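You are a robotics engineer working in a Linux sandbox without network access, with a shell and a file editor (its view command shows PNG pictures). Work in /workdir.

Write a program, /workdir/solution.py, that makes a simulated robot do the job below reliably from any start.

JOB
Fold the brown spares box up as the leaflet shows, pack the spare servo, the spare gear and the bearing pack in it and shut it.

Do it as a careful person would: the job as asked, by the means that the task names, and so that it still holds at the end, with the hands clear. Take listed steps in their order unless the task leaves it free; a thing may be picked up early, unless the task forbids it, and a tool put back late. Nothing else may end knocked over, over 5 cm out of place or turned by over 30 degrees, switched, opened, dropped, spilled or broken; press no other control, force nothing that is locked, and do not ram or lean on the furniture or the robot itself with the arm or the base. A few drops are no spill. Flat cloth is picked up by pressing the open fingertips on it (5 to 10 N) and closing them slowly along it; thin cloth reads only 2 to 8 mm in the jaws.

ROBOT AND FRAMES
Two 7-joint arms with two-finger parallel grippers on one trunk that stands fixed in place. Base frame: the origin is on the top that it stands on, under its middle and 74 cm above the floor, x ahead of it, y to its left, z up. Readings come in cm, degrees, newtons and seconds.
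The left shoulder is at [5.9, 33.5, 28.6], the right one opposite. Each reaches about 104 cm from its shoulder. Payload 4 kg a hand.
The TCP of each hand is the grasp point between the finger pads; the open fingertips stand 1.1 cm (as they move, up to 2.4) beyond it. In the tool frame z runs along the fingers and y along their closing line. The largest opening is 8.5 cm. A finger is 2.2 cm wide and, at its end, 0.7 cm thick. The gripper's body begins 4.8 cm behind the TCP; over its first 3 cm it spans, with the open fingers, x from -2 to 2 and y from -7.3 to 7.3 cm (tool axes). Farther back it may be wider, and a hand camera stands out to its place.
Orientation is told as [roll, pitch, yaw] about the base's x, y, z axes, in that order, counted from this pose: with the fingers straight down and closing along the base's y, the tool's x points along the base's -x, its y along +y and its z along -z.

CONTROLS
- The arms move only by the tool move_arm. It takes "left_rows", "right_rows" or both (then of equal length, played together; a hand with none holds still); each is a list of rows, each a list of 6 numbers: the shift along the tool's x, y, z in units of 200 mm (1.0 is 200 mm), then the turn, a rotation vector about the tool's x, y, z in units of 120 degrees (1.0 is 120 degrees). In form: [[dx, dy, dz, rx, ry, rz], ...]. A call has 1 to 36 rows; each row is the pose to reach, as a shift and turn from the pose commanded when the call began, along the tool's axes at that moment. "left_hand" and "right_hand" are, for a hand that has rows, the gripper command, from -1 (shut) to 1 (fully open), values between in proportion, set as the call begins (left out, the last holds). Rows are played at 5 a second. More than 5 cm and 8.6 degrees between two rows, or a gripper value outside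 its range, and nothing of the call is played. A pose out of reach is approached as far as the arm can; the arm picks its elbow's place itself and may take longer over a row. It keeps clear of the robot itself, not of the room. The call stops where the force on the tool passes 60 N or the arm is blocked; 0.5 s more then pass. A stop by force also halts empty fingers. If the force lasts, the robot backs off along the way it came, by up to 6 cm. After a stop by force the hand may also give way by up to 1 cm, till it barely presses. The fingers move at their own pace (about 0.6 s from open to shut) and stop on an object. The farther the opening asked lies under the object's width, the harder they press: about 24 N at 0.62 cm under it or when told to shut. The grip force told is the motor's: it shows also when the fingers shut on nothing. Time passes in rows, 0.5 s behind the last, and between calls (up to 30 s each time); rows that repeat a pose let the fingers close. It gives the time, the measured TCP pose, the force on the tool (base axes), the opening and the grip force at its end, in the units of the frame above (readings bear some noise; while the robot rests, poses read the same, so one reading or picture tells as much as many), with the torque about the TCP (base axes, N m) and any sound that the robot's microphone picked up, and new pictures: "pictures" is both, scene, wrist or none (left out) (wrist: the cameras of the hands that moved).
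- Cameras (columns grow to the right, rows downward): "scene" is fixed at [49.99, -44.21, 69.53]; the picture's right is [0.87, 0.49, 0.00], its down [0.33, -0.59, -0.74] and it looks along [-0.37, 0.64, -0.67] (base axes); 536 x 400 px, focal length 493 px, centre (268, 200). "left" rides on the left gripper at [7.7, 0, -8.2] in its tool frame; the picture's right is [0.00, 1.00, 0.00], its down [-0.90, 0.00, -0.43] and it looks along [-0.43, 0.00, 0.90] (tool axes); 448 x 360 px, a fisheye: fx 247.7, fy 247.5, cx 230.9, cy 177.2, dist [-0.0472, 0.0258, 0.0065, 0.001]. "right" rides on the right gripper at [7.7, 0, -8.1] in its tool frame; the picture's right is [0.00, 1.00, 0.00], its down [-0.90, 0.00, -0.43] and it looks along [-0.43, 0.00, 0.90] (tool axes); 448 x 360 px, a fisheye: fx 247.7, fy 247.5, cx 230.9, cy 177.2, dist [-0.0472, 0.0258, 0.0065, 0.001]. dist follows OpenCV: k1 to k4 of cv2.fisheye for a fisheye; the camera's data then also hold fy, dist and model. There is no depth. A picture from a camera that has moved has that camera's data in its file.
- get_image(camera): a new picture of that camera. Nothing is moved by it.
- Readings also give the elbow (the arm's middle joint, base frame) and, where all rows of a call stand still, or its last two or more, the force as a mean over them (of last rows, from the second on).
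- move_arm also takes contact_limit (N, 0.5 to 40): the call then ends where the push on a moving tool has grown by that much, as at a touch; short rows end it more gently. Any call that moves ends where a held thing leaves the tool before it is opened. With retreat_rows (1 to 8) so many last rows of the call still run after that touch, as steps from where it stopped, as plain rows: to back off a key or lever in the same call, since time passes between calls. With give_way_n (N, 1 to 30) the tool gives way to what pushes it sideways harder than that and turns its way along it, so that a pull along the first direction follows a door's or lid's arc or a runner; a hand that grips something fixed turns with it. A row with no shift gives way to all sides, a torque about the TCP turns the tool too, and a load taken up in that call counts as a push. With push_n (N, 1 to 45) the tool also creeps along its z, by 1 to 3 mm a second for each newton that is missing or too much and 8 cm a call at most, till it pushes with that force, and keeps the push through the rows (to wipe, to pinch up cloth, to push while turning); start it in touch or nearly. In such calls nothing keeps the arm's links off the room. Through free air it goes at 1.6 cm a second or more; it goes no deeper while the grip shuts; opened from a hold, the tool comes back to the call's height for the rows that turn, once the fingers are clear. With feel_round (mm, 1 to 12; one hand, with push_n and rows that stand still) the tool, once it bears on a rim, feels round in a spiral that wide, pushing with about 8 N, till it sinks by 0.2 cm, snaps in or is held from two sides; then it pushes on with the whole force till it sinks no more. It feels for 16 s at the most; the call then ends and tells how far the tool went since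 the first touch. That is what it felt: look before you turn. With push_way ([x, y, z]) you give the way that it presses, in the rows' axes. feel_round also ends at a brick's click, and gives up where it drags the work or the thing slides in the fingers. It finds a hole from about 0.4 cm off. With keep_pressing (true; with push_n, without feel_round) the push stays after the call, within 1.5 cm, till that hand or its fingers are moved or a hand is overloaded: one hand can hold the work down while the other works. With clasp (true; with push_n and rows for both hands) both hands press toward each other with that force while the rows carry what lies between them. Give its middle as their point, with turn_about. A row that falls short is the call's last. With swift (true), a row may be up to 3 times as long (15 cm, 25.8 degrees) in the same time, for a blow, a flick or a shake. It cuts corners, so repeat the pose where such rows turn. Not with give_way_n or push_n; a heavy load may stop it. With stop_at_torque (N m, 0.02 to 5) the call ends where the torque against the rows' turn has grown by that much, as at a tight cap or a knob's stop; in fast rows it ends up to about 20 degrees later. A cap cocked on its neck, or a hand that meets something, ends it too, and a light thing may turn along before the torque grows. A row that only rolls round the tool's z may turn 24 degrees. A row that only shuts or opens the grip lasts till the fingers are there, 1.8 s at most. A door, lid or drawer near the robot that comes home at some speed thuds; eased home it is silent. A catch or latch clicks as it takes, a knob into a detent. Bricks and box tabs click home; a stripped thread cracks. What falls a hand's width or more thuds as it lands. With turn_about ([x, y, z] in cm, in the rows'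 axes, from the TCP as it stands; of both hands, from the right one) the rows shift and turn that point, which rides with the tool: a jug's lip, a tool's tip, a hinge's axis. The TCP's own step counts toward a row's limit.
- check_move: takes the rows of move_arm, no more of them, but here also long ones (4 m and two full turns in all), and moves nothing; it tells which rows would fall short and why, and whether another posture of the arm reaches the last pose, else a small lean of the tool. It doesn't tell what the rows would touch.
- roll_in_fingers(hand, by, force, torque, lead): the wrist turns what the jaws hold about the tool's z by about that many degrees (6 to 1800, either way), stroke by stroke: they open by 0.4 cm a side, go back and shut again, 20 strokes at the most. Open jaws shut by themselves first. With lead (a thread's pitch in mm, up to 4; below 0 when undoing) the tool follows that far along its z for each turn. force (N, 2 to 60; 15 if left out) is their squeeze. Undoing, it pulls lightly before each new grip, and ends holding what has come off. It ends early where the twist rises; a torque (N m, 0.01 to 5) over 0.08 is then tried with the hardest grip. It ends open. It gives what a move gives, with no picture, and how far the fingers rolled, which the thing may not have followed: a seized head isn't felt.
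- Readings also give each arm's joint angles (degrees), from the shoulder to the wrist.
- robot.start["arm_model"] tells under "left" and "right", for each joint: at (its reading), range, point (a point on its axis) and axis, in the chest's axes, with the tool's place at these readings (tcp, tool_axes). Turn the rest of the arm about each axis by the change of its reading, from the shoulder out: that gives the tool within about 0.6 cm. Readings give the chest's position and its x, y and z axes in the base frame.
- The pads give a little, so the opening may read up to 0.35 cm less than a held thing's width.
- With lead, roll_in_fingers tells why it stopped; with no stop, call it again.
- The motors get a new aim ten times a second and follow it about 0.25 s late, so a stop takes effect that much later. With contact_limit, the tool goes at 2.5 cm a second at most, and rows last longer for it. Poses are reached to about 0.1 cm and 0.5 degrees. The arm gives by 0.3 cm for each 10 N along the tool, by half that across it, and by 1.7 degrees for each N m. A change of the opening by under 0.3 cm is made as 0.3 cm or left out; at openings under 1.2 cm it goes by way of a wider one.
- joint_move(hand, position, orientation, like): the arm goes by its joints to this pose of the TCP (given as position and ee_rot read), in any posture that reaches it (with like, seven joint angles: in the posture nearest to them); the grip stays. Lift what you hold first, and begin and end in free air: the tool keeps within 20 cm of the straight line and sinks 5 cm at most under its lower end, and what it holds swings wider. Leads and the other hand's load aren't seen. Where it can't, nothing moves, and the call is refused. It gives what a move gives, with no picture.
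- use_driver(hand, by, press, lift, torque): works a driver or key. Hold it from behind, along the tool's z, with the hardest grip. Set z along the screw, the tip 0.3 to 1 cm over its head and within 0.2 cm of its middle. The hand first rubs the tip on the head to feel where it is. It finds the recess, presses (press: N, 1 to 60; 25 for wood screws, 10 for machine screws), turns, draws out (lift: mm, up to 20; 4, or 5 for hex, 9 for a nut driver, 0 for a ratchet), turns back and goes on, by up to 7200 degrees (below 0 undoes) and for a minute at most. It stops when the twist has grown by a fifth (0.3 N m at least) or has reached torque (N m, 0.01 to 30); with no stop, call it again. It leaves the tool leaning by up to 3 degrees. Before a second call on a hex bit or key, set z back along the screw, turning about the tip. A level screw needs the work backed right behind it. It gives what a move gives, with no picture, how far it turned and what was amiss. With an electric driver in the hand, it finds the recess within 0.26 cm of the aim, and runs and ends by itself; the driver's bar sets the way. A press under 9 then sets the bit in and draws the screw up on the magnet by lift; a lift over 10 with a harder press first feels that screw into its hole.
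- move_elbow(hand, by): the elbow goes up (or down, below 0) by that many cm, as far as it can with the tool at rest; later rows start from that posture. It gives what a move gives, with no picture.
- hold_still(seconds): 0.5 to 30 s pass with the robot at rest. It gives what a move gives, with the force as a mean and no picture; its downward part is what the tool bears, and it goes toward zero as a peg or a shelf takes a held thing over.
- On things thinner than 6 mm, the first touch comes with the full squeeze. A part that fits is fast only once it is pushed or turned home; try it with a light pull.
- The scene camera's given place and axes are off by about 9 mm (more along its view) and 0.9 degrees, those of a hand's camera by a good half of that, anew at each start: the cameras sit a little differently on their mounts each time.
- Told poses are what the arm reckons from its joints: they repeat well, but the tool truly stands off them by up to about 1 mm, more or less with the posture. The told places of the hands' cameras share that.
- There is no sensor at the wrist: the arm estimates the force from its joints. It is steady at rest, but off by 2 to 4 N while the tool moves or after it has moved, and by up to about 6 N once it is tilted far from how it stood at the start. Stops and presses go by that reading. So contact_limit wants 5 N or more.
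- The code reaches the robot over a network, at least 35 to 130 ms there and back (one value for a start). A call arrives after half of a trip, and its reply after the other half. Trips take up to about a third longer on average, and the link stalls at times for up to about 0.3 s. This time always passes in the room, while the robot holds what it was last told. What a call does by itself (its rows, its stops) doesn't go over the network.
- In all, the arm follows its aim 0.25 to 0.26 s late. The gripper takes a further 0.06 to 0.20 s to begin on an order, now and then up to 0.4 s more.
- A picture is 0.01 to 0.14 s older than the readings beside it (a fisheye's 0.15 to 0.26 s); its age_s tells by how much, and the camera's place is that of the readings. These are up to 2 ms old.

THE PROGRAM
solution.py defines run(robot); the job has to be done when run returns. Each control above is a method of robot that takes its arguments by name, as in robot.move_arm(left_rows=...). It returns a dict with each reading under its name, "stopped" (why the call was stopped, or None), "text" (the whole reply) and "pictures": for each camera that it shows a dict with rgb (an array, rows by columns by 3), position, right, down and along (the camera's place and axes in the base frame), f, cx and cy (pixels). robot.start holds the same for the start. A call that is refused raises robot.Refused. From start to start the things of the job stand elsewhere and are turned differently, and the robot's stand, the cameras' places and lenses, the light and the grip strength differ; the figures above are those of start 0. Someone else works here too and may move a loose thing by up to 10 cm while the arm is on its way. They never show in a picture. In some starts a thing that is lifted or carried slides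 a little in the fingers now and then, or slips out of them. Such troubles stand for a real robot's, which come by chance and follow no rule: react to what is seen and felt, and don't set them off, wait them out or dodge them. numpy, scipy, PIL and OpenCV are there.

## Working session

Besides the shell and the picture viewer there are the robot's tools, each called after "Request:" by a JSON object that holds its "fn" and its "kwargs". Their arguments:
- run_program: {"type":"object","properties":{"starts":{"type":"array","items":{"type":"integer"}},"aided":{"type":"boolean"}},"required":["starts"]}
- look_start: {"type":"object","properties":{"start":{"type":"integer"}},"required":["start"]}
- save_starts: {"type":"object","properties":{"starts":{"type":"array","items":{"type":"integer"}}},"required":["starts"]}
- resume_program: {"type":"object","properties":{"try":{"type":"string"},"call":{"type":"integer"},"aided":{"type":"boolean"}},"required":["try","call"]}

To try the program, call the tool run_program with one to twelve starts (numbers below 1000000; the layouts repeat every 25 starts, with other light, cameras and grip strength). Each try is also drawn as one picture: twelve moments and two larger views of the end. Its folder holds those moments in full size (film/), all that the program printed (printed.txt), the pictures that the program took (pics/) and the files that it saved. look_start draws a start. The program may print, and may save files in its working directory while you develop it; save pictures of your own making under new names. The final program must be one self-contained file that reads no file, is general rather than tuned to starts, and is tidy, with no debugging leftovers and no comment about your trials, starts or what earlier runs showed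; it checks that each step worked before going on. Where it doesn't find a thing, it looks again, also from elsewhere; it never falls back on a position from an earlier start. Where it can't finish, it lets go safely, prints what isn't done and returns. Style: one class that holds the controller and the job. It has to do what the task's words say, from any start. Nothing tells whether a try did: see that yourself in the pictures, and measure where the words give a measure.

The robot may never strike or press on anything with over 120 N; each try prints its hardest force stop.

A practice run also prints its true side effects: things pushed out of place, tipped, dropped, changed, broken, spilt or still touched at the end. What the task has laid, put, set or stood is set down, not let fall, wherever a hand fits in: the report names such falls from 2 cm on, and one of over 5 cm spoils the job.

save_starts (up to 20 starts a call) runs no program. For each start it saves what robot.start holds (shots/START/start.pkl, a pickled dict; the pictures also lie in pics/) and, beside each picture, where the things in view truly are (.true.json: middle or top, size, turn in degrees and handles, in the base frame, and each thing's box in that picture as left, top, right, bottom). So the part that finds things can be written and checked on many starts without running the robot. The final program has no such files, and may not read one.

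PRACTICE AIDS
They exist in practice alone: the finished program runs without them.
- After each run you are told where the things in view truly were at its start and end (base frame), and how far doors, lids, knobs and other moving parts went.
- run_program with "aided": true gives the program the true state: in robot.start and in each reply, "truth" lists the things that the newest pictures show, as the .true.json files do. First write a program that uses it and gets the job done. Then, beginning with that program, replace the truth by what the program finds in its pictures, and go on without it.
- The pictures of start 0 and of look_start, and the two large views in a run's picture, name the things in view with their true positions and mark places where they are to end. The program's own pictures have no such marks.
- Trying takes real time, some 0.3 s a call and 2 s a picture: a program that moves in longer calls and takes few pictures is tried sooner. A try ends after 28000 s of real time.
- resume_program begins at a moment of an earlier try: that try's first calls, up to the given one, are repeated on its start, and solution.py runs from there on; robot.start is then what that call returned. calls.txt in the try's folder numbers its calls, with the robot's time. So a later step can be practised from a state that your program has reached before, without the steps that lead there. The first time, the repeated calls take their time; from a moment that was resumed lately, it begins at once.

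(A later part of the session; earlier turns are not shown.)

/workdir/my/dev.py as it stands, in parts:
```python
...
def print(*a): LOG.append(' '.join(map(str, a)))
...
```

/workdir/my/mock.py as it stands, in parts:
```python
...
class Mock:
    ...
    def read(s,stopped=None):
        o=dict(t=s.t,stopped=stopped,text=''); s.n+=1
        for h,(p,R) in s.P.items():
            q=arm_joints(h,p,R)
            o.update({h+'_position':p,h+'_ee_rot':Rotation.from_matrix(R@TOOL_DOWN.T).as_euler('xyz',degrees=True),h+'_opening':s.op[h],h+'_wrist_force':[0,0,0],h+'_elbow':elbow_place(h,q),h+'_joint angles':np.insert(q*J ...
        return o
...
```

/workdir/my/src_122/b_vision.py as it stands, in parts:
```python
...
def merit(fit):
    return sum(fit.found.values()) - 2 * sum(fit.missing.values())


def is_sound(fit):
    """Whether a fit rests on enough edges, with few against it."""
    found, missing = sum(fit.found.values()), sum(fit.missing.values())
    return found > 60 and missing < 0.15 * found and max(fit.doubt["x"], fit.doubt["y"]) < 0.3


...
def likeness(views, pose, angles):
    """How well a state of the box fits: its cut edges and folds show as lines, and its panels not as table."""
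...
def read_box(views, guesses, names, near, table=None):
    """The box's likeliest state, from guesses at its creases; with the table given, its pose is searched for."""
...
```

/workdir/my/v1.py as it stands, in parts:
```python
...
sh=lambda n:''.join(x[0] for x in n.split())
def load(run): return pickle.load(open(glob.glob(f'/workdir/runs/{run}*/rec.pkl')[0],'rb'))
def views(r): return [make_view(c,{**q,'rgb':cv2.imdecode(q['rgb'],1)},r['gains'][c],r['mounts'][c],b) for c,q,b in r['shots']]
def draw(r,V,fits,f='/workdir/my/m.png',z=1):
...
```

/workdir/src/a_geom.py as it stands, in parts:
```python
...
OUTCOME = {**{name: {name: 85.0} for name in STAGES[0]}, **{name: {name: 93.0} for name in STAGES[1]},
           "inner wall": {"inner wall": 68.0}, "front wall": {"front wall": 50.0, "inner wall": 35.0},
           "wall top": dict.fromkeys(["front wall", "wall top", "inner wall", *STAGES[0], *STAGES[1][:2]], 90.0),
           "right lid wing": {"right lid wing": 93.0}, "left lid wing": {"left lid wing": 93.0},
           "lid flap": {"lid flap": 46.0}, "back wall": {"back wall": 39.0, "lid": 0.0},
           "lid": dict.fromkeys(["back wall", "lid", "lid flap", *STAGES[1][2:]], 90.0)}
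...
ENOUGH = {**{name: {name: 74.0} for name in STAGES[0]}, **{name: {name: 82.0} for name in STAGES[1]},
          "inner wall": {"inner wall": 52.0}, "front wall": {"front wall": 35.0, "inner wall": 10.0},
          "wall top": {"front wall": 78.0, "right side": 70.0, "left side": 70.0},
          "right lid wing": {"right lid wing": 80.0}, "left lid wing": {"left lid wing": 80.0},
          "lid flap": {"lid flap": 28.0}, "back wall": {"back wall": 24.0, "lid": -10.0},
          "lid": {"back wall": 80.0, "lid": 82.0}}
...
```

```bash
cd /workdir; cat src/a_geom.py
```

```text
"""Fold the spares box, pack the servo, the gear and the bearing pack in it, and shut it.

Lengths are in cm, angles in degrees, forces in newtons.  The box frame has its origin under the
middle of the box's floor, x toward the right side wall, y toward the lid and z up.
"""
from types import SimpleNamespace

import cv2
import numpy as np
from scipy.ndimage import map_coordinates
from scipy.optimize import least_squares
from scipy.spatial.distance import cdist
from scipy.spatial.transform import Rotation

HANDS = ("left", "right")
CAMERAS = (*HANDS, "scene")
OTHER = {"left": "right", "right": "left"}
X, Y, Z = np.eye(3)

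# ------------------------------------------------------------------------------------ the robot
TOOL_DOWN = np.diag([-1.0, 1.0, -1.0])
SHOULDER = {"left": np.array([6.0, 33.0, 28.58]), "right": np.array([6.0, -33.0, 28.58])}
UPPER_ARM, FOREARM, WRIST = 42.08, 31.43, 30.95
# The arm is planned with its elbow upright, which leaves six joints.
JOINT_LOW = np.array([-150.0, -40.0, 8.0, -130.0, 10.0, -165.0])
JOINT_HIGH = np.array([150.0, 120.0, 143.0, 130.0, 114.0, 165.0])
JOINT_LEVER = np.array([0.8, 0.9, 0.7, 0.4, 0.5, 0.25])    # about how far a degree of each moves the hand
JOINT_SIGN = {"left": np.array([-1, 1, 1, 1, 1, 1]), "right": np.array([1, 1, 1, -1, 1, -1])}
STRAIGHT_WRIST = 40.0                       # a wrist bent less than this makes the elbow drift aside
TIP = 2.38                                  # shut fingertips, beyond the TCP
LENS = 7.7                                  # how far the hand camera stands out along the tool's x
# The fixed parts of the robot, as capsules: one end, the other end, radius.
POSTS = [((6, 33, 0), (6, 33, 29), 5.2), ((6, -33, 0), (6, -33, 29), 5.2), ((0, 0, 0), (0, 0, 3), 5.3),
         ((-7, 0, 9.5), (5.5, 0, 9.5), 3.0), ((0, 0, 10), (-13, 0, 80), 2.0)]
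FINGER_BALLS = 4                            # how many of an arm's balls are its fingers
HAND_MARGIN = (5.0, 2.5)                    # what the two arms should keep apart, and must

# How far a camera may sit off its told place and axes.
MOUNT_ERROR = {"scene": [0.7, 0.7, 1.2, 0.7, 0.7, 0.7], "left": [0.35] * 6, "right": [0.35] * 6}
EASEL_SLOPE = 0.57                          # how far the leaflet leans back for each cm of height
TABLE_COLOUR = np.array([83.0, 128.0, 117.0])
# The level of the table top, in cells of 1 cm.
GROUND = np.stack(np.meshgrid(np.arange(-70.0, 110.0), np.arange(-110.0, 110.0), [0.0], indexing="ij"), -1)[:, :, 0]

# ------------------------------------------------------------------------------------ the items
# patch: length, width and heights of the coloured part; grips: azimuth of the jaws -> width between
# them; slot: its place on the box's floor.
ITEMS = {"spare servo": SimpleNamespace(patch=(3.6, 2.2, [2.0]), grips={90: 3.7}, slot=(-4.7, -1.5)),
         "spare gear": SimpleNamespace(patch=(5.0, 5.0, [0.0, 1.2]), grips=dict.fromkeys(range(0, 180, 30), 5.0),
                                       slot=(0.0, 3.2)),
         "bearing pack": SimpleNamespace(patch=(5.6, 4.0, [0.0, 2.1]), grips={90: 4.0, 0: 5.6}, slot=(4.7, -1.5))}
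SERVO_OUTLINE = [(2.0, -1.85), (2.7, 0.8), (2.7, 1.05), (2.0, 1.85)]      # its right half, with the mounting tab
DARK_LEVELS = np.geomspace(70.0, 480.0, 13)     # the brightnesses at which a servo's bare side is looked for
ITEM_RADIUS, ITEM_HEIGHT = 3.4, 2.0
TOP_LEAD = 2.5                              # how far along its way the drawing of an item is first checked
JAW_ROOM = 2.5                              # how much wider than an item the jaws come down on it

# -------------------------------------------------------------------------------------- the box
CARD = 0.3
BRACE = np.array([0.0, 0.31, -0.951])       # the way to press on the front wall's top


def _mirrored(outline):
    return outline + [(-x, y) for x, y in outline[::-1]]


def _panels():
    """The flat blank: name -> (parent, a point of the crease, outward direction, outline).

    The floor's angle is that by which the whole box is tipped back over the floor's rear edge.
    """
    panels = {
        "floor": (None, (0, 7.65), -Y, _mirrored([(9.65, -7.65), (9.65, 7.65)])),
        "front wall": ("floor", (0, -7.65), -Y, _mirrored([(9.8, -12.46), (9.8, -7.65)])),
        "wall top": ("front wall", (0, -12.46), -Y, _mirrored([(9.8, -13.09), (9.8, -12.46)])),
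        "inner wall": ("wall top", (0, -13.09), -Y, _mirrored([(9.1, -17.7), (9.45, -13.09)])),
        "back wall": ("floor", (0, 7.65), Y, _mirrored([(9.8, 7.65), (9.8, 12.47)])),
        "lid": ("back wall", (0, 12.47), Y, _mirrored([(9.35, 12.47), (9.35, 26.79)])),
        "lid flap": ("lid", (0, 26.79), Y, _mirrored([(8.8, 26.79), (7.65, 30.7)])),
    }
    for side, s in (("right", 1), ("left", -1)):
        for name, parent, crease, outward, outline in (
                ("side", "floor", (9.65, 0), s * X, [(9.65, -7.33), (14.45, -7.33), (14.45, 7.33), (9.65, 7.33)]),
                ("front ear", side + " side", (12, -7.33), -Y,
                 [(10, -13.3), (13.3, -13.3), (14.3, -11.4), (14.3, -7.33), (10, -7.33)]),
                ("back ear", side + " side", (12, 7.33), Y,
                 [(10, 7.33), (14.3, 7.33), (14.3, 10.8), (13.4, 12.85), (10, 12.85)]),
                ("lid wing", "lid", (9.2, 20), s * X,
                 [(9.2, 13.0), (10.8, 13.4), (12.1, 14.4), (12.95, 15.7), (13.25, 17.3), (13.25, 24.5), (9.2, 26.0)])):
            panels[f"{side} {name}"] = (parent, (s * crease[0], crease[1]), outward,
                                        [(s * x, y) for x, y in outline[::s]])
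    return panels


PANELS = _panels()

# The steps of the folding, each named after its crease; those of one stage go in any order.
STAGES = [["right side", "left side"], ["right front ear", "left front ear", "right back ear", "left back ear"],
          ["inner wall"], ["front wall"], ["wall top"], ["lid flap"], ["back wall"],
          ["right lid wing", "left lid wing"], ["lid"]]
# The angles to which the card springs back after each step.
OUTCOME = {**{name: {name: 85.0} for name in STAGES[0]}, **{name: {name: 93.0} for name in STAGES[1]},
           "inner wall": {"inner wall": 68.0}, "front wall": {"front wall": 50.0, "inner wall": 35.0},
           "wall top": dict.fromkeys(["front wall", "wall top", "inner wall", *STAGES[0], *STAGES[1][:2]], 90.0),
           "right lid wing": {"right lid wing": 93.0}, "left lid wing": {"left lid wing": 93.0},
           "lid flap": {"lid flap": 46.0}, "back wall": {"back wall": 39.0, "lid": 0.0},
           "lid": dict.fromkeys(["back wall", "lid", "lid flap", *STAGES[1][2:]], 90.0)}
# Those of an inner wall that has been rolled over, but whose tabs have not caught.
UNLATCHED = {"front wall": 52.0, "wall top": 39.0, "inner wall": 72.0}
# A step has worked if these creases stay at these angles or more.
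ENOUGH = {**{name: {name: 74.0} for name in STAGES[0]}, **{name: {name: 82.0} for name in STAGES[1]},
          "inner wall": {"inner wall": 52.0}, "front wall": {"front wall": 35.0, "inner wall": 10.0},
          "wall top": {"front wall": 78.0, "right side": 70.0, "left side": 70.0},
          "right lid wing": {"right lid wing": 80.0}, "left lid wing": {"left lid wing": 80.0},
          "lid flap": {"lid flap": 28.0}, "back wall": {"back wall": 24.0, "lid": -10.0},
          "lid": {"back wall": 80.0, "lid": 82.0}}
# Where along the blank these steps need the table under it.
SUPPORT = {"inner wall": -15.0, "right lid wing": 25.0, "left lid wing": 25.0, "lid flap": 25.0, "back wall": 22.0}
FAIR_COST = 8.0                             # a step that costs less is worth doing without moving the box
SAG = 2.0                                   # by how much the back wall's crease opens while the box is tipped back
EDGE_GAP = 1.3                              # how far from a panel's edge the fingers come down
# Panels that are lifted by their edge: where on the crease, their width, and how far they are overbent.
CREASES = {"right side": ((9.65, 0.0), 4.8, 141.0), "left side": ((-9.65, 0.0), 4.8, 141.0),
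           "inner wall": ((0.0, -13.09), 4.61, 130.0), "lid flap": ((0.0, 26.79), 3.91, 100.0),
           "right lid wing": ((9.2, 21.0), 4.05, 159.0), "left lid wing": ((-9.2, 21.0), 4.05, 159.0)}


# ------------------------------------------------------------------------------------- geometry
def unit(v):
    v = np.asarray(v, float)
    return v / np.maximum(np.linalg.norm(v, axis=-1, keepdims=True), 1e-12)


def wrap(angle):
    return (angle + 180.0) % 360.0 - 180.0


def heading(azimuth):
    a = np.radians(azimuth)
    return np.stack([np.cos(a), np.sin(a), np.zeros_like(a)], -1)


def azimuth_of(v):
    return np.degrees(np.arctan2(v[..., 1], v[..., 0]))


def dot(a, b):
    return np.einsum("...i,...i", a, b)


def spin(axis, angle):
    """Rotation matrices about unit axes; both arguments broadcast."""
    vector = np.asarray(axis, float) * np.radians(np.asarray(angle, float))[..., None]
    return Rotation.from_rotvec(vector.reshape(-1, 3)).as_matrix().reshape(vector.shape[:-1] + (3, 3))


def tool_turn(camera, tilt=0.0, lean=0.0):
    """Fingers down, the camera toward one azimuth, the wrist leaning by tilt toward another."""
    return spin(heading(np.asarray(lean) + 90.0), tilt) @ spin(Z, np.asarray(camera) + 180.0) @ TOOL_DOWN


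def to_world(pose, points):
    """A thing's own points in the base frame; its pose is (x, y, yaw).  Both arguments broadcast."""
    (x0, y0, yaw), (x, y, z) = (np.moveaxis(np.asarray(v, float), -1, 0) for v in (pose, points))
    cos, sin = np.cos(np.radians(yaw)), np.sin(np.radians(yaw))
    return np.stack(np.broadcast_arrays(x0 + cos * x - sin * y, y0 + sin * x + cos * y, z), -1)


def to_local(pose, points):
    return (np.asarray(points, float) - [pose[0], pose[1], 0.0]) @ spin(Z, pose[2])


def fold(angles):
    """Each panel's (rotation, shift) from the flat blank into the box frame."""
    placed = {}
    for name, (parent, crease, outward, _) in PANELS.items():
        rot, shift = placed.get(parent, (np.eye(3), np.zeros(3)))
        a = np.radians(angles.get(name, 0.0))
        turn = (np.eye(3) + np.sin(a) * (np.outer(Z, outward) - np.outer(outward, Z))
                + (np.cos(a) - 1) * (np.outer(Z, Z) + np.outer(outward, outward)))
        pivot = np.array([*crease, CARD / 2])
        placed[name] = (rot @ turn, rot @ (pivot - turn @ pivot) + shift)
    return placed


def on_panel(angles, name, x, y, z=CARD / 2):
    """Where a point of the flat blank lies in the box frame."""
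    rot, shift = fold(angles)[name]
    return rot @ [x, y, z] + shift


def card_distance(points, angles):
    """Distance from box-frame points to the nearest panel that stands off the table."""
    best = np.full(points.shape[:-1], 99.0)
    for name, (rot, shift) in fold(angles).items():
        outline = np.array(PANELS[name][3])
        if (outline @ rot[2, :2] + shift[2]).max() > 1.0:
            low, high = np.append(outline.min(0), 0.0), np.append(outline.max(0), CARD)
            flat = (points - shift) @ rot
            best = np.minimum(best, np.linalg.norm(flat - np.clip(flat, low, high), axis=-1))
    return best


def segment_distance(points, a, b):
    a, b = np.asarray(a, float), np.asarray(b, float)
    t = np.clip((points - a) @ (b - a) / ((b - a) @ (b - a)), 0.0, 1.0)
    return np.linalg.norm(points - a - t[..., None] * (b - a), axis=-1)


def arm_joints(hand, position, turn):
    """Inverse kinematics; broadcasts over poses."""
    d = position - WRIST * turn[..., 2] - SHOULDER[hand]
    span = np.sqrt(dot(d, d))
    lift = np.arccos(np.clip((UPPER_ARM ** 2 + span ** 2 - FOREARM ** 2) / (2 * UPPER_ARM * span), -1, 1))
    bend = np.arccos(np.clip((span ** 2 - UPPER_ARM ** 2 - FOREARM ** 2) / (2 * UPPER_ARM * FOREARM), -1, 1))
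    swing, pitch = np.arctan2(d[..., 1], d[..., 0]), np.arccos(d[..., 2] / span) - lift
    out = heading(np.degrees(swing))
    side = out[..., [1, 0, 2]] * [-1, 1, 0]
    sin, cos = np.sin(pitch + bend)[..., None], np.cos(pitch + bend)[..., None]
    forearm, under = sin * out + cos * Z, cos * out - sin * Z
    x, y, z = np.moveaxis(turn, -1, 0)
    return np.degrees(np.stack([swing, pitch, bend, np.arctan2(dot(side, z), dot(under, z)),
                                np.arccos(np.clip(dot(forearm, z), -1, 1)),
                                np.arctan2(-dot(forearm, y), dot(forearm, x))], -1))


def elbow_place(hand, joints):
    pitch = np.radians(joints[..., 1:2])
    return SHOULDER[hand] + UPPER_ARM * (heading(joints[..., 0]) * np.sin(pitch) + Z * np.cos(pitch))


def arm_pose(hand, joints):
    """Forward kinematics; broadcasts over joint sets."""
    forearm = spin(Z, joints[..., 0]) @ spin(Y, joints[..., 1] + joints[..., 2])
    turn = forearm @ spin(Z, joints[..., 3]) @ spin(Y, joints[..., 4]) @ spin(Z, joints[..., 5] + 180.0)
    return elbow_place(hand, joints) + FOREARM * forearm[..., 2] + WRIST * turn[..., 2], turn


def joint_room(joints):
    return np.minimum(joints - JOINT_LOW, JOINT_HIGH - joints).min(-1)


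def joint_line(a, b):
    """Joint sets from a to b, close enough together to check the way by."""
    return np.linspace(a, b, int(np.abs(b - a) @ JOINT_LEVER / 1.5) + 2)


def tip_length(opening):
    """How far the fingertips stand beyond the TCP."""
    return float(np.interp(opening, [0, 2.1, 4.2, 6.4, 8.5], [TIP, 2.40, 2.21, 1.79, 1.07]))


def hand_balls(position, turn, opening=0.0):
    """The hand as balls, fingers first: centres and radii."""
    half, tip, part = opening / 2, tip_length(opening), opening / 8.5
    pairs = [(half + 0.3, tip - 1.1, 1.1), (half + 0.3, tip - 2.9, 1.15), (half + 1.4, tip - 4.9, 1.5),
             (3.2 + 3.2 * part, -4.0 - 1.6 * part, 1.5), (5.0 + 1.4 * part, -5.9 - 2.2 * part, 1.6),
             (1.0 + 1.6 * part, -5.2, 1.9), (2.0, -7.6, 2.7)]
    balls = [(0, s * y, z, r) for y, z, r in pairs for s in (1, -1)]
    balls += [(-4, 0, -10, 2.6), (8.3, 0, -9.8, 2.2), (5.3, 0, -11.5, 1.3),
              (6.3, 2.8, -15.2, 2.3), (6.3, -2.8, -15.2, 2.3), (6.3, 0, -15.2, 2.3),
              (0, 0, -12, 4.1), (0, 0, -15.5, 4.1), (0, 0, -19, 4.1), (0, 0, -23, 4.3), (0, 0, -27, 4.7),
              (0, 0, -WRIST, 5.5)]
    balls = np.array(balls, float)
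    return position[..., None, :] + balls[:, :3] @ np.swapaxes(turn, -1, -2), balls[:, 3]


def arm_balls(hand, position, turn, opening=0.0, elbow=None):
    """The hand, the forearm and the upper arm as balls."""
    centres, radii = hand_balls(position, turn, opening)
    if elbow is None:
        elbow = elbow_place(hand, arm_joints(hand, position, turn))
    wrist, elbow = centres[..., -1:, :], elbow[..., None, :]
    fore = wrist + np.linspace(0.2, 1, 5)[:, None] * (elbow - wrist)
    upper = elbow + np.linspace(0.16, 0.64, 4)[:, None] * (SHOULDER[hand] - elbow)
    return np.concatenate([centres, fore, upper], -2), np.concatenate([radii, [4.8] * 4, [6.0], [5.2] * 4])


def post_balls():
    balls = [(np.array(a) + t * (np.array(b) - a), radius) for a, b, radius in POSTS
             for t in np.linspace(0, 1, int(np.linalg.norm(np.array(b) - a) / radius) + 2)]
    return np.array([centre for centre, _ in balls]), np.array([radius for _, radius in balls])


def ball_gap(a, b):
    """The least gap between two sets of balls; leading axes broadcast."""
    square = dot(a[0], a[0])[..., :, None] + dot(b[0], b[0])[..., None, :] - 2 * a[0] @ np.swapaxes(b[0], -1, -2)
    return (np.sqrt(np.abs(square)) - a[1][:, None] - b[1]).min((-1, -2))


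def arms_gap(a, b):
    """The gap between the two arms' balls; the controller keeps the thick links farther off than the hands."""
    return ball_gap(*((centres, radii + 1.0 * (radii > 4.5)) for centres, radii in (a, b)))


def leaflet_distance(pose, points):
    """Distance to the leaflet, an easel that faces along its -y."""
    x, y, z = np.moveaxis(to_local(pose, points), -1, 0)
    before = (EASEL_SLOPE * z - y - 9.65) / np.hypot(1.0, EASEL_SLOPE)
    outside = np.stack([np.abs(x) - 21.0, np.maximum(np.maximum(y - 9.65, z - 26.5), before)], -1)
    return np.linalg.norm(np.maximum(outside, 0.0), axis=-1) + np.minimum(outside.max(-1), 0.0)


def room_distances(leaflet, walls):
    """How far each cell over GROUND is from the leaflet, the walls and the robot's posts.

    The lowest level leaves the posts out, since flat card can lie under them.
    """
    levels = []
    for z in range(80):
        points = GROUND + z * Z
        gaps = [leaflet_distance(leaflet, points), *((points - point) @ inward for point, inward in walls)]
        gaps += [segment_distance(points, a, b) - radius for a, b, radius in POSTS if z]
        levels.append(np.min(gaps, 0).astype(np.float32))
    return np.stack(levels, -1)


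def shortfall(value, wanted, least):
    """A cost that grows as a margin falls under what is wanted, and is infinite under the least."""
    return np.where(value < least, np.inf, 6.0 * np.clip((wanted - value) / (wanted - least), 0.0, 1.0) ** 2)
```

```bash
cd /workdir; ls my | tr '\n' ' '; echo; grep -h "'bw'" runs/126_*/log.txt runs/12[345]_*/log.txt | grep -v "'lid': (9\|'lid': (8" | cut -c1-170 | head -60
```

```text
after.txt before.txt blobs.pkl cal.pkl dbg_item.py dev.py e1.py e10.py e11.py e12.py e13.py e14.py e15.py e16.py e17.py e18.py e19.py e2.py e20.py e21.py e22.py e23.py e24.py e25.py e26.py e27.py e28.py e29.py e3.py e30.py e31.py e32.py e33.py e34.py e35.py e36.py e37.py e38.py e4.py e5.py e6.py e7.py e8.py e9.py ed.py ev_plain.py fin.py g1.py gains.txt hands.png jc.py jt.py jv.py last.sh lay.py leafA.png leafB.png lg.sh lib0.py m.png m2.png mk.sh mock.py mock_a.txt mock_b.txt mont.py o0.png o1.png o1.txt o2.png o2.txt off.py orthoall.png p1.py p2.py p3.py route_23_70.pkl s10.py scenes.png scenes2.png solution_110.py solution_119.py src_081 src_093 src_105 src_110 src_116 src_119 src_122 src_old t1.py t2.py t3.py t4.py t5.py t6.py t7.py t8.py t9.py t_steps.py t_wing.py tile.py v1.py v10.py v11.py v12.py v13.py v14.py v15.py v16.py v2.py v3.py v5.py v6.py v7.py v8.py v9.py w1.py w2.py w3.py w3_a_0.pkl w3_a_1.pkl w3s.py w4.py w5.py w6.py w7.py w8.py world.pkl x1.py x2.py x3.py x4.py x5.py x6.py x7.py x8.py x9.py y1.py y2.py y3.py y4.py z1.py z2.py z3.py z4.py z5.py z6.py z7.py z8.py 
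  look 577 [21.9 -7.4 -6. ] err [0.13, -0.01, -0.25]  {'bw': (40, 39), 'lid': (2, 4)}
  look 612 [ 21.6  15.3 -42. ] err [-0.1, -0.06, 0.37]  {'bw': (39, 37), 'lid': (2, 4)}
  look 585 [  28.6  -23.5 -139. ] err [0.01, 0.36, -0.63]  {'bw': (34, 35), 'lid': (7, 7), 'lf': (36, 52)}
  look 610 [21. -4. -8.] err [0.39, -0.21, -0.05]  {'bw': (39, 37), 'lid': (1, 4)}
  look 647 [  19.7    5.4 -171. ] err [-0.15, -0.05, -0.08]  {'bw': (39, 39), 'lid': (2, 2)}
  look 632 [ 23.7  21.7 -21. ] err [0.12, 0.01, -0.24]  {'bw': (41, 40), 'lid': (-1, 0)}
  look 531 [26.6 27.1  2. ] err [-0.07, 0.12, 0.28]  {'bw': (42, 39), 'lid': (-2, 2)}
  look 555 [ 27.4  23.7 -44. ] err [0.09, -0.02, 0.66]  {'lid': (0, 0), 'bw': (40, 40)}
  look 573 [ 37.3  33.  166. ] err [0.29, -0.08, -0.07]  {'lid': (6, 2), 'bw': (34, 36)}
  look 597 [ 33.8  24.5 148. ] err [-0.13, -0.25, 0.08]  {'bw': (36, 36), 'lid': (6, 4)}
  look 628 [  19.8  -19.3 -150. ] err [0.27, 0.0, -0.03]  {'lid': (0, 0), 'bw': (52, 40)}
  look 640 [  19.8  -19.3 -150. ] err [-0.16, -0.35, 5.21]  {'bw': (52, 40)}
  look 679 [  20.  -20. -145.] err [0.15, -0.07, 0.62]  {'llw': (118, 0), 'bw': (52, 39)}
  look 727 [  20.   -19.9 -144. ] err [0.16, -0.11, -0.36]  {'llw': (118, 0), 'bw': (52, 38)}
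  look 136 [ 18.5 -14.4 -46. ] err [-0.29, 0.18, 0.1]  {'bw': (40, 40), 'lid': (0, 0), 'lf': (40, 52)}
  look 146 [ 18.5 -14.1 -46. ] err [-0.44, 0.05, 0.04]  {'bw': (39, 40), 'lid': (3, 3)}
```

```bash
cd /workdir; grep -h -A3 "edge False" runs/1[012]*/log.txt | grep "edge\|look\|FAILED" | cut -c1-150 | head -50; sed -n '/^def search(/,/^def search_box/p' src/b_vision.py | tail -32
```

```text
  edge False -1.6 lag 0.56 z 0.09 F 7.5 2.2 NOTE
  look 719 [ 29.   18.7 -32. ] err [-0.24, 0.03, 0.1]  {'llw': (116, 94), 'rlw': (33, 31)}
  edge False -1.66 lag 0.69 z 0.31 F 7.7 2.5 NOTE
  look 42 [ 29.   18.7 -32. ] err [-0.17, -0.09, -0.2]  {'rlw': (99, 93), 'llw': (116, 94)}
  edge False -1.58 lag 0.19 z -0.02 F 3.0 5.4 NOTE
  look 759 [ 21.3  19.1 -44. ] err [-0.1, -0.14, -0.5]  {'llw': (-9, 0)}
  edge False -1.7 lag -0.0 z -0.03 F 1.9 1.8 NOTE
  look 679 [  20.  -20. -145.] err [0.15, -0.07, 0.62]  {'llw': (118, 0), 'bw': (52, 39)}
    return found


RIM = outline_points(0.8)
RIM_PANEL = np.concatenate([[n] * len(points) for n, (points, _) in enumerate(RIM.values())])
RIM_POINT, RIM_OUTWARD = (np.concatenate(part) for part in zip(*RIM.values()))


def rim_creases():
    """For each point of the rim, the number of the panel whose crease it lies on, or -1 on a cut edge."""
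    found = np.full(len(RIM_POINT), -1)
    for n, (_, crease, outward, outline) in list(enumerate(PANELS.values()))[1:]:
        along = (RIM_POINT[:, :2] > np.min(outline, 0) - 0.1) & (RIM_POINT[:, :2] < np.max(outline, 0) + 0.1)
        found[along.all(1) & (np.abs((RIM_POINT - [*crease, 0.0]) @ outward) < 0.2)] = n
    return found


RIM_CREASE = rim_creases()


def folded(pose, angles, panels, points):
    """Points of the flat blank, each on the panel of that number, in the base frame."""
    rotations, shifts = (np.array(part) for part in zip(*fold(angles).values()))
    return to_world(pose, np.einsum("nij,...nj->...ni", rotations[panels], points) + shifts[panels])


def box_rim(angles):
    """Points round all the panels, in the box frame."""
    return folded((0, 0, 0), angles, RIM_PANEL[::3], RIM_POINT[::3])


def search_box(views, table, angles, near=None):
```

```bash
cd /workdir; ls -t my/*.py | head -12; cat my/t_wing.py | head -40; echo ------; cat my/v16.py | head -50; echo -----; cat my/tile.py
```

```text
my/t_wing.py
my/dev.py
my/z7.py
my/mock.py
my/z8.py
my/t_steps.py
my/z6.py
my/ev_plain.py
my/dbg_item.py
my/solution_119.py
my/z5.py
my/z4.py
import glob,pickle,sys,time
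exec(''.join(open(f).read() for f in sorted(glob.glob('/workdir/src/*.py'))))
np.set_printoptions(suppress=True,linewidth=200,precision=1)
W=pickle.load(open('my/world.pkl','rb'))
B=BoxPacker.__new__(BoxPacker)
angles={}
for st in STAGES[:7]:
    for n in st: angles.update(OUTCOME[n])
B.steps={n:make_step(n) for n in STAGES[7]}
print({n:(len(s.hold.cost),round(s.least,1)) for n,s in B.steps.items()})
for k in map(int,sys.argv[1:]):
    w=W[k]; B.table=w['table']; B.room=room_distances(w['leaflet'],w['walls'])
    P=np.stack(np.meshgrid(np.arange(0,60,3.),np.arange(-45,60,3.),np.arange(-180,180,15.)),-1).reshape(-1,3)
    P=P[np.max([np.linalg.norm(P[:,:2]-SHOULDER[h][:2],axis=-1) for h in HANDS],0)<74]
    for n,s in B.steps.items():
        r=B.step_room(P,n,angles); Q=P[r<np.inf]; r=r[r<np.inf]
        b=r+np.concatenate([(np.min([B.reach_costs(h,q,s.work) for h in HANDS],0)+(s.hold.cost+s.crowding).min(1)).min(1) for q in np.array_split(Q,20)])
        res=[]
        for j in np.argsort(b)[:250]:
            if b[j]==np.inf: break
            c,h,i,kk=B.assign(Q[j],n); res.append((c+r[j]+s.least,j,h,i,kk))
        res.sort(key=lambda x:x[0]); c,j,h,i,kk=res[0]
        print(k,n,'best',round(c,1),'n<13',sum(x[0]<13 for x in res),Q[j],h,'room',round(r[j],1),'work',round(B.reach_costs(h,Q[j],s.work)[0,i],1),round(s.work.cost[i],1),'hold',round(B.reach_costs(OTHER[h],Q[j],s.hold)[0,kk],1),round(s.hold.cost[kk],1),'crowd',round(s.crowding[i,kk],1),s.hold.places[kk,-1]+TIP*s.hold.turns[kk,-1][:,2],s.hold.turns[kk,0][:,2])
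------
exec(open('/workdir/my/v1.py').read().split("if __name__")[0])
ims=[]
for run,n,cam,at in [('085_start9',17,'right',(22,-60.8)),('085_start12',44,'scene',(27.6,-49.3)),('089_start40',38,'right',(24.8,-49.8)),('085_start6',336,'right',(30.1,-33.9)),('085_start9',-1,None,None),('081_start5',-1,None,None),('081_start7',-1,None,None),('085_start6',-1,None,None)]:
    for r in load(run)[::2]:
        if n>0 and r['n']!=n: continue
        V=views(r); T=r['items']['spare servo']; hit=False
        for v,(c,q,b) in zip(V,r['shots']):
            if n>0 and c!=cam: continue
            if n<0:
                ps=[p for p,d in sightings([v],'spare servo',r['table'],True) if 1.5<np.linalg.norm(p[:2]-T['centre'][:2])<3]
                if not ps or c=='scene': continue
                at=ps[0][:2]
            x,y=project(v,np.array([*at,1.0])).astype(int)+60
            im=cv2.copyMakeBorder(cv2.imdecode(q['rgb'],1)[...,::-1],60,60,60,60,0); m=np.pad(v.colours['grey']|v.colours['spare servo'],60); h=np.pad(v.hidden,60)
            a=im[y-50:y+50,x-50:x+50].copy(); b2=a.copy(); b2[m[y-50:y+50,x-50:x+50]]=(255,0,255); b2[h[y-50:y+50,x-50:x+50]]//=2
            ims.append(cv2.resize(np.hstack([a,b2]),None,fx=2,fy=2)); hit=True; break
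        if hit: break
while len(ims)%4: ims.append(ims[0]*0)
cv2.imwrite('my/m.png',np.vstack([np.hstack(ims[i:i+4]) for i in range(0,len(ims),4)]))
-----
import sys,cv2,numpy as np,glob
run=sys.argv[1]; cols=int(sys.argv[2]); ims=[]
for n in sys.argv[3:]:
    f=glob.glob(f'runs/{run}/pics/{n}*.png')[0]; im=cv2.imread(f); im=cv2.resize(im,(536,400)); cv2.putText(im,n,(5,20),0,0.6,(0,0,255),2); ims.append(im)
while len(ims)%cols: ims.append(ims[0]*0)
cv2.imwrite('my/m.png',np.vstack([np.hstack(ims[i:i+cols]) for i in range(0,len(ims),cols)]))
```

```bash
cd /workdir; cat my/v1.py | head -40; cat my/v9.py | head -30
```

```text
import sys,glob,pickle; sys.path.insert(0,'/workdir')
exec(''.join(open(f).read() for f in sorted(glob.glob('/workdir/src/*.py'))))
np.set_printoptions(suppress=True, linewidth=200, precision=1)
sh=lambda n:''.join(x[0] for x in n.split())
def load(run): return pickle.load(open(glob.glob(f'/workdir/runs/{run}*/rec.pkl')[0],'rb'))
def views(r): return [make_view(c,{**q,'rgb':cv2.imdecode(q['rgb'],1)},r['gains'][c],r['mounts'][c],b) for c,q,b in r['shots']]
def draw(r,V,fits,f='/workdir/my/m.png',z=1):
    out=[]
    for v,(c,q,b) in zip(V,r['shots']):
        im=cv2.imdecode(q['rgb'],1)[...,::-1].copy(); im=cv2.resize(im,None,fx=z,fy=z)
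        for (pose,ang),col in zip(fits,[(0,255,0),(0,0,255),(255,0,0)]):
            for p in project(v,folded(pose,ang,RIM_PANEL,RIM_POINT)): 
                if np.abs(p).max()<2000: cv2.circle(im,tuple(int(x) for x in (p+.5)*z),1,col,-1)
        out.append(cv2.copyMakeBorder(im,0,int(400*z)-im.shape[0],0,0,0))
    cv2.imwrite(f,np.hstack(out))
if __name__=='__main__':
  for r in load(sys.argv[1]):
    if not r['outcome']: continue
    V=views(r); pose,A=r['prior']; O=r['outcome']; o=''
    for a in ({**A,**O},A):
        f=fit_box(V,pose,a,dict.fromkeys(O,12.))
        o+=f" | {merit(f)} "+' '.join(f"{sh(k)}={f.angles[k]:.0f}~{f.doubt[k]:.0f}+{f.found[k]}-{f.missing[k]}" for k in list(O)[:3])
    print(r['n'],[round(r['truth'][1].get(k,-99)) for k in list(O)[:3]],o)
    if str(r['n']) in sys.argv[2:]: draw(r,V,[(r['truth'][0],{**A,**r['truth'][1]})])
exec(open('/workdir/my/v1.py').read().split("if __name__")[0])
r=[r for r in load(sys.argv[1]) if r['n']==int(sys.argv[2])][0]; V=views(r); pose,A=r['prior']; step=r['step']; names=list(ENOUGH[step]); name=names[0]
T={**A,**r['truth'][1]}
f=read_box(V,[{**A,**OUTCOME[step]},A],names,pose); print(f.pose,r['truth'][0],{k:(round(f.angles[k]),T.get(k)) for k in names})
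for v in V: print(v.camera,[round(likeness([v],f.pose,{**f.angles,name:a})-likeness([v],f.pose,{**f.angles,name:0})) for a in range(0,121,6)])
draw(r,V,[(f.pose,f.angles)])
```

```bash
cd /workdir; cat > my/v17.py <<'E'
exec(open('/workdir/my/v1.py').read().split("if __name__")[0])
r=[r for r in load(sys.argv[1]) if r['n']==int(sys.argv[2])][0]; V=views(r); pose,A=r['prior']; step=r['step']; names=list(ENOUGH[step]); name=names[0]
T={**A,**r['truth'][1]}
print({sh(k):round(v) for k,v in A.items()}, {sh(k):round(v) for k,v in r['truth'][1].items()})
G=[{**A,**OUTCOME[step]},A]
if A.get('floor'): G=[{**g,'floor':0} for g in G]
for g in G:
    f=read_box(V,[g],names,pose); print(f.pose,r['truth'][0],{k:(round(f.angles[k]),T.get(k)) for k in names}, round(likeness(V,f.pose,f.angles)), merit(f), is_sound(f))
print('truth',round(likeness(V,r['truth'][0],{**T,'floor':0})))
f=read_box(V,G,names,pose)
for v in V: print(v.camera,[round(likeness([v],f.pose,{**f.angles,name:a})-likeness([v],f.pose,{**f.angles,name:0})) for a in range(0,121,6)])
draw(r,V,[(f.pose,f.angles),(r['truth'][0],{**T,'floor':0})])
E
python my/v17.py 126_start6023 628
```

```text
{'ls': 91, 'rs': 88, 'lfe': 90, 'rbe': 92, 'lbe': 96, 'rfe': 90, 'iw': 90, 'fw': 87, 'wt': 90, 'lf': 56} {'llw': 0, 'lbe': 94, 'ls': 89, 'l': 0, 'bw': 40, 'lf': 52, 'lfe': 90, 'rlw': 0, 'fw': 89, 'rbe': 90, 'rs': 89, 'wt': 88, 'iw': 91}
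[  20.1  -19.3 -150. ] [  19.8  -19.3 -150. ] {'back wall': (52, 39.9), 'lid': (0, -0.1)} 230 66 True
[  20.1  -19.3 -150.1] [  19.8  -19.3 -150. ] {'back wall': (60, 39.9), 'lid': (0, -0.1)} 233 65 True
truth 276
left [0, 6, 7, 31, 43, 53, 95, 111, 109, 111, 114, 114, 116, 114, 107, 102, 105, 89, 72, 58, 53]
right [0, 24, 72, 89, 112, 151, 243, 382, 378, 392, 393, 383, 391, 384, 381, 380, 380, 382, 382, 381, 381]
scene [0, 0, 0, 0, 0, 0, 0, 0, 0, 0, 0, 0, 0, 0, 0, 0, 0, 0, -2, -4, -19]
```

View /workdir/my/m.png

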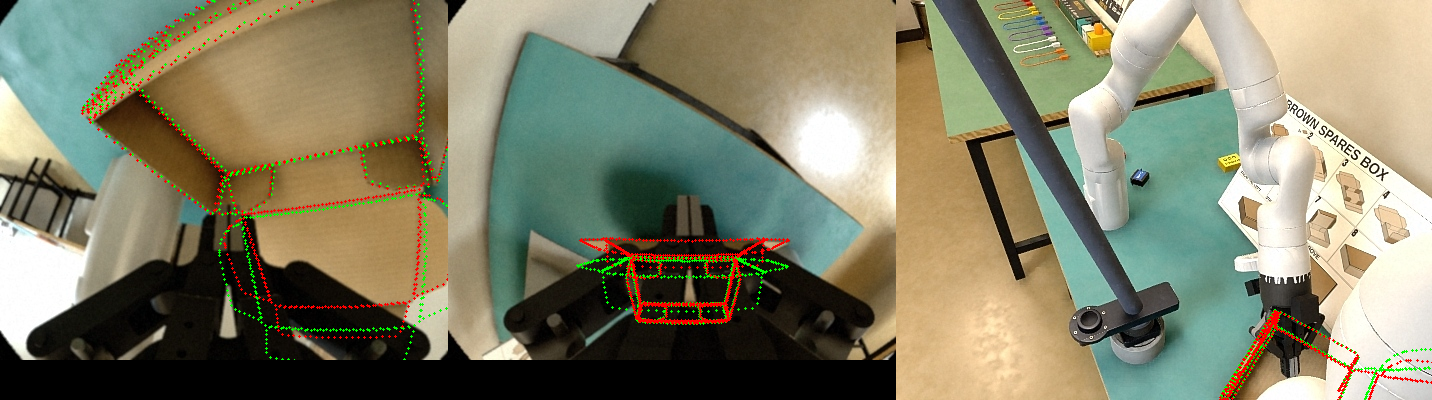

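```bash
cd /workdir; cat > my/v18.py <<'E'
exec(open('/workdir/my/v1.py').read().split("if __name__")[0])
for r in load('126_start6023'):
    if r['n'] not in (640,679): continue
    V=views(r); pose,A=r['prior']; step=r['step']; names=list(ENOUGH.get(step,()))
    for bw in (52,44,40,36):
        a={**A,'back wall':bw,'floor':0}
        G=[{**a,**OUTCOME[step]},a] if step else [a]
        f=read_box(V,G,names,pose); print(r['n'],bw,f.pose,r['truth'][0],{k:round(f.angles[k]) for k in names},round(likeness(V,f.pose,f.angles)),sum(f.found.values()),sum(f.missing.values()),{k:round(float(v),2) for k,v in f.doubt.items()})
    if r['n']==640: draw(r,V,[(f.pose,f.angles),(r['truth'][0],{**A,**r['truth'][1],'floor':0})])
E
python my/v18.py; grep -n "STOP" runs/126_*/log.txt | cut -c1-250; grep -c . runs/126_start6007/log.txt; grep "NOTE\|FAILED\|plan" runs/126_start6007/log.txt | cut -c1-220
```

```text
640 52 [  19.7  -19.7 -145.1] [  19.8  -19.3 -150. ] {} 154 77 11 {'x': 0.12, 'y': 0.09, 'yaw': 0.39}
640 44 [  19.9  -19.4 -149.2] [  19.8  -19.3 -150. ] {} 300 127 15 {'x': 0.07, 'y': 0.05, 'yaw': 0.25}
640 40 [  20.   -19.4 -150.6] [  19.8  -19.3 -150. ] {} 379 153 0 {'x': 0.05, 'y': 0.04, 'yaw': 0.19}
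640 36 [  19.9  -19.3 -150.8] [  19.8  -19.3 -150. ] {} 333 145 0 {'x': 0.06, 'y': 0.05, 'yaw': 0.29}
679 52 [  20.1  -20.1 -144.4] [  20.  -20. -145.] {'left lid wing': 117} 334 213 4 {'x': 0.04, 'y': 0.04, 'yaw': 0.3, 'left lid wing': 2.37}
679 44 [  20.2  -20.1 -144.3] [  20.  -20. -145.] {'left lid wing': 95} 347 216 2 {'x': 0.04, 'y': 0.04, 'yaw': 0.26, 'left lid wing': 2.93}
679 40 [  20.1  -20.1 -144.5] [  20.  -20. -145.] {'left lid wing': 83} 345 211 2 {'x': 0.04, 'y': 0.04, 'yaw': 0.23, 'left lid wing': 2.76}
679 36 [  20.1  -20.1 -144.7] [  20.  -20. -145.] {'left lid wing': 15} 342 214 1 {'x': 0.04, 'y': 0.04, 'yaw': 0.26, 'left lid wing': 3.17}
runs/126_start6001/log.txt:52:    510 STOP stopped in row 3 (right hand): the arm was blocked; the commanded pose is now the measured one
runs/126_start6006/log.txt:88:    730 STOP stopped in row 4 (left hand): the force on the tool passed its limit at 60 N (the readings are from after the stop); the commanded pose is now the mea
runs/126_start6007/log.txt:3:    49 STOP stopped in row 8 (left hand): the held thing left the tool; the commanded pose is now the measured one
runs/126_start6011/log.txt:2:    19 STOP stopped in row 2 (left hand): the held thing left the tool; the commanded pose is now the measured one
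runs/126_start6011/log.txt:58:    532 STOP stopped in row 3 (right hand): the arm was blocked; the commanded pose is now the measured one
runs/126_start6011/log.txt:91:    783 STOP stopped in row 9 (left hand): the held thing left the tool; the commanded pose is now the measured one
runs/126_start6014/log.txt:51:    434 STOP stopped in row 3 (right hand): the arm was blocked; the commanded pose is now the measured one
runs/126_start6020/log.txt:4:    46 STOP stopped in row 15 (right hand): the held thing left the tool; the commanded pose is now the measured one
107
plan [14. 18. -6.] 123s  | [23. 13. -6.] rs:4 ls:3 rfe:1 | [  23.   -0. -171.] lbe:6 lfe:1 rbe:1 iw:7 | [  23.   12. -171.] fw:7 wt:7 | [  20.    6. -171.] lf:6 bw:7 llw:2 | [  23.   33. -186.] rlw:5 | [  23.   39. -171.
  NOTE close ['right', 'left', 'scene']
  NOTE seek 855 bearing pack
  NOTE hover 879 bearing pack [ 19.9  57.5 -45.9] [ 18.6  56.8 -57.6]
  NOTE seek 886 bearing pack
```

View /workdir/my/m.png

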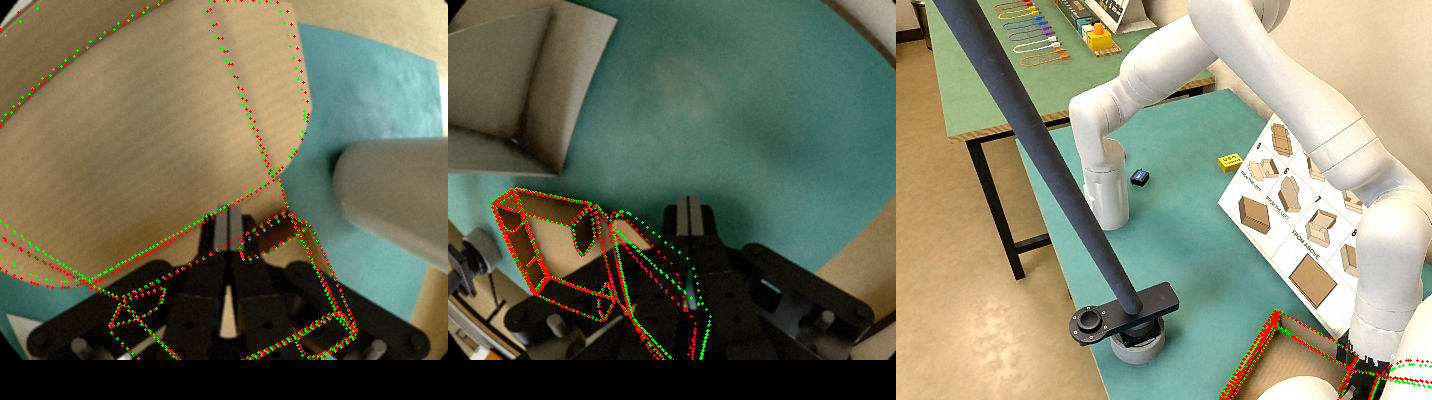

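```bash
cd /workdir; sed -n 46,56p runs/126_start6001/log.txt | cut -c1-200; echo; sed -n 52,61p runs/126_start6011/log.txt | cut -c1-200; echo; sed -n 72,100p runs/126_start6006/log.txt | cut -c1-200; sed -n 720,745p runs/126_start6006/calls.txt | cut -c1-220
```

```text
  look 462 [ 33.6  27.7 -12. ] err [0.05, -0.02, -0.35]  {'iw': (35, 36), 'fw': (50, 49)}
== 462 wall top t=865
  by right x -0.0 -1.0 0.0 z -0.2 0.0 -1.0 hold 0.0 5.9 3.0 z -0.0 -0.6 -0.8
  hold [-0.02, 0.05] [-5.5 -0.6 44.8] 
  roll True peak 11 
    507 heard: click, click
    510 STOP stopped in row 3 (right hand): the arm was blocked; the commanded pose is now the measured one
  look 525 [ 33.5  27.5 -13. ] err [0.16, 0.12, 0.28]  {'ls': (90, 89), 'fw': (85, 89), 'rs': (89, 89)}
== 525 lid flap t=965
  posture 530 left 25 bend 39.6 True 1.9s 1
  tow 545 [ 34.  28. -13.] -> [ 21.4  15.1 -42.2] goal [ 21.  15. 318.]

== 477 wall top t=836
  NOTE look took 9 calls
  by right x -0.0 -1.0 0.0 z -0.2 0.0 -1.0 hold 0.0 5.9 3.0 z -0.0 -0.6 -0.8
  hold [-0.02, 0.02] [-2.4  4.3 44.5] 
  roll True peak 18 
    529 heard: click, click
    532 STOP stopped in row 3 (right hand): the arm was blocked; the commanded pose is now the measured one
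  look 547 [26.8 33.8 -6. ] err [0.12, -0.08, -0.66]  {'ls': (88, 89), 'fw': (86, 89), 'rs': (90, 89)}
== 547 lid flap t=948
  posture 551 left 29 bend 33.7 True 2.1s 1

== 624 back wall t=1120
  posture 626 right 15 bend 35.1 True 1.6s 1
  by left x 0.0 1.0 0.0 z 0.0 0.0 -1.0 hold 2.0 -1.0 2.9 z 0.4 0.4 -0.8
  hold [-0.05, 0.01] [  5.4 -11.1  37.6] 
  NOTE look took 8 calls
  look 658 [ 21.   18.9 -42. ] err [-0.01, -0.1, -0.18]  {'lid': (0, 0)}
== 658 right lid wing t=1203
  posture 660 right 53 bend 11.8 True 3.6s 1
  by left x 1.0 -0.0 -0.0 z -0.0 -0.2 -1.0 hold -2.5 15.6 2.9 z 0.0 0.6 -0.8
  hold [-0.01, 0.09] [  7.7 -15.   39.5] 
  edge True -0.44 lag 0.71 z 0.01 F 14.6 2.0 
  stand up 693 707 peak 3
  look 711 [ 21.3  19.2 -43. ] err [-0.11, -0.12, -0.37]  {'rlw': (94, 95)}
== 711 left lid wing t=1314
  by left x -1.0 -0.0 -0.0 z 0.0 -0.2 -1.0 hold 3.3 17.0 3.0 z -0.3 0.0 -0.9
  hold [-0.05, 0.18] [  7.6 -14.3  38.7] 
    730 STOP stopped in row 4 (left hand): the force on the tool passed its limit at 60 N (the readings are from after the stop); the commanded pose is now the mea
  edge False -1.58 lag 0.19 z -0.02 F 3.0 5.4 NOTE
  stand up 746 755 peak 4
  look 759 [ 21.3  19.1 -44. ] err [-0.1, -0.14, -0.5]  {'llw': (-9, 0)}
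  NOTE close ['left', 'left', 'scene']
  look 770 [ 21.3  19.1 -44. ] err [0.61, 0.12, 1.56]  {'llw': (-8, 0)}
  FAILED left lid wing
== 770 left lid wing t=1429
  by left x -1.0 -0.0 -0.0 z 0.0 -0.4 -0.9 hold 4.9 16.4 3.0 z 0.2 0.2 -0.9
  hold [-0.01, 0.06] [  6.1 -16.3  38.3] 
  edge True -0.27 lag 0.74 z -0.03 F 19.0 8.5 
  stand up 801 812 peak 3
  look 816 [ 21.5  19.3 -43. ] err [-0.01, -0.13, -0.65]  {'llw': (92, 93)}
720 1331.0 s get_image
721 1331.1 s get_image
722 1331.2 s get_image
723 1332.3 s move_arm
724 1333.4 s move_arm
725 1336.6 s move_arm
726 1337.4 s move_arm
727 1339.8 s move_arm
728 1342.0 s move_arm
729 1346.3 s move_arm
730 1347.9 s move_arm
731 1349.7 s move_arm
732 1350.9 s move_arm
733 1351.9 s move_arm
734 1352.9 s move_arm
735 1353.9 s move_arm
736 1354.9 s move_arm
737 1355.9 s move_arm
738 1363.7 s move_arm
739 1365.2 s move_arm
740 1380.8 s hold_still
741 1383.4 s move_arm
742 1384.3 s move_arm
743 1385.7 s move_arm
744 1387.1 s move_arm
745 1387.9 s move_arm
```

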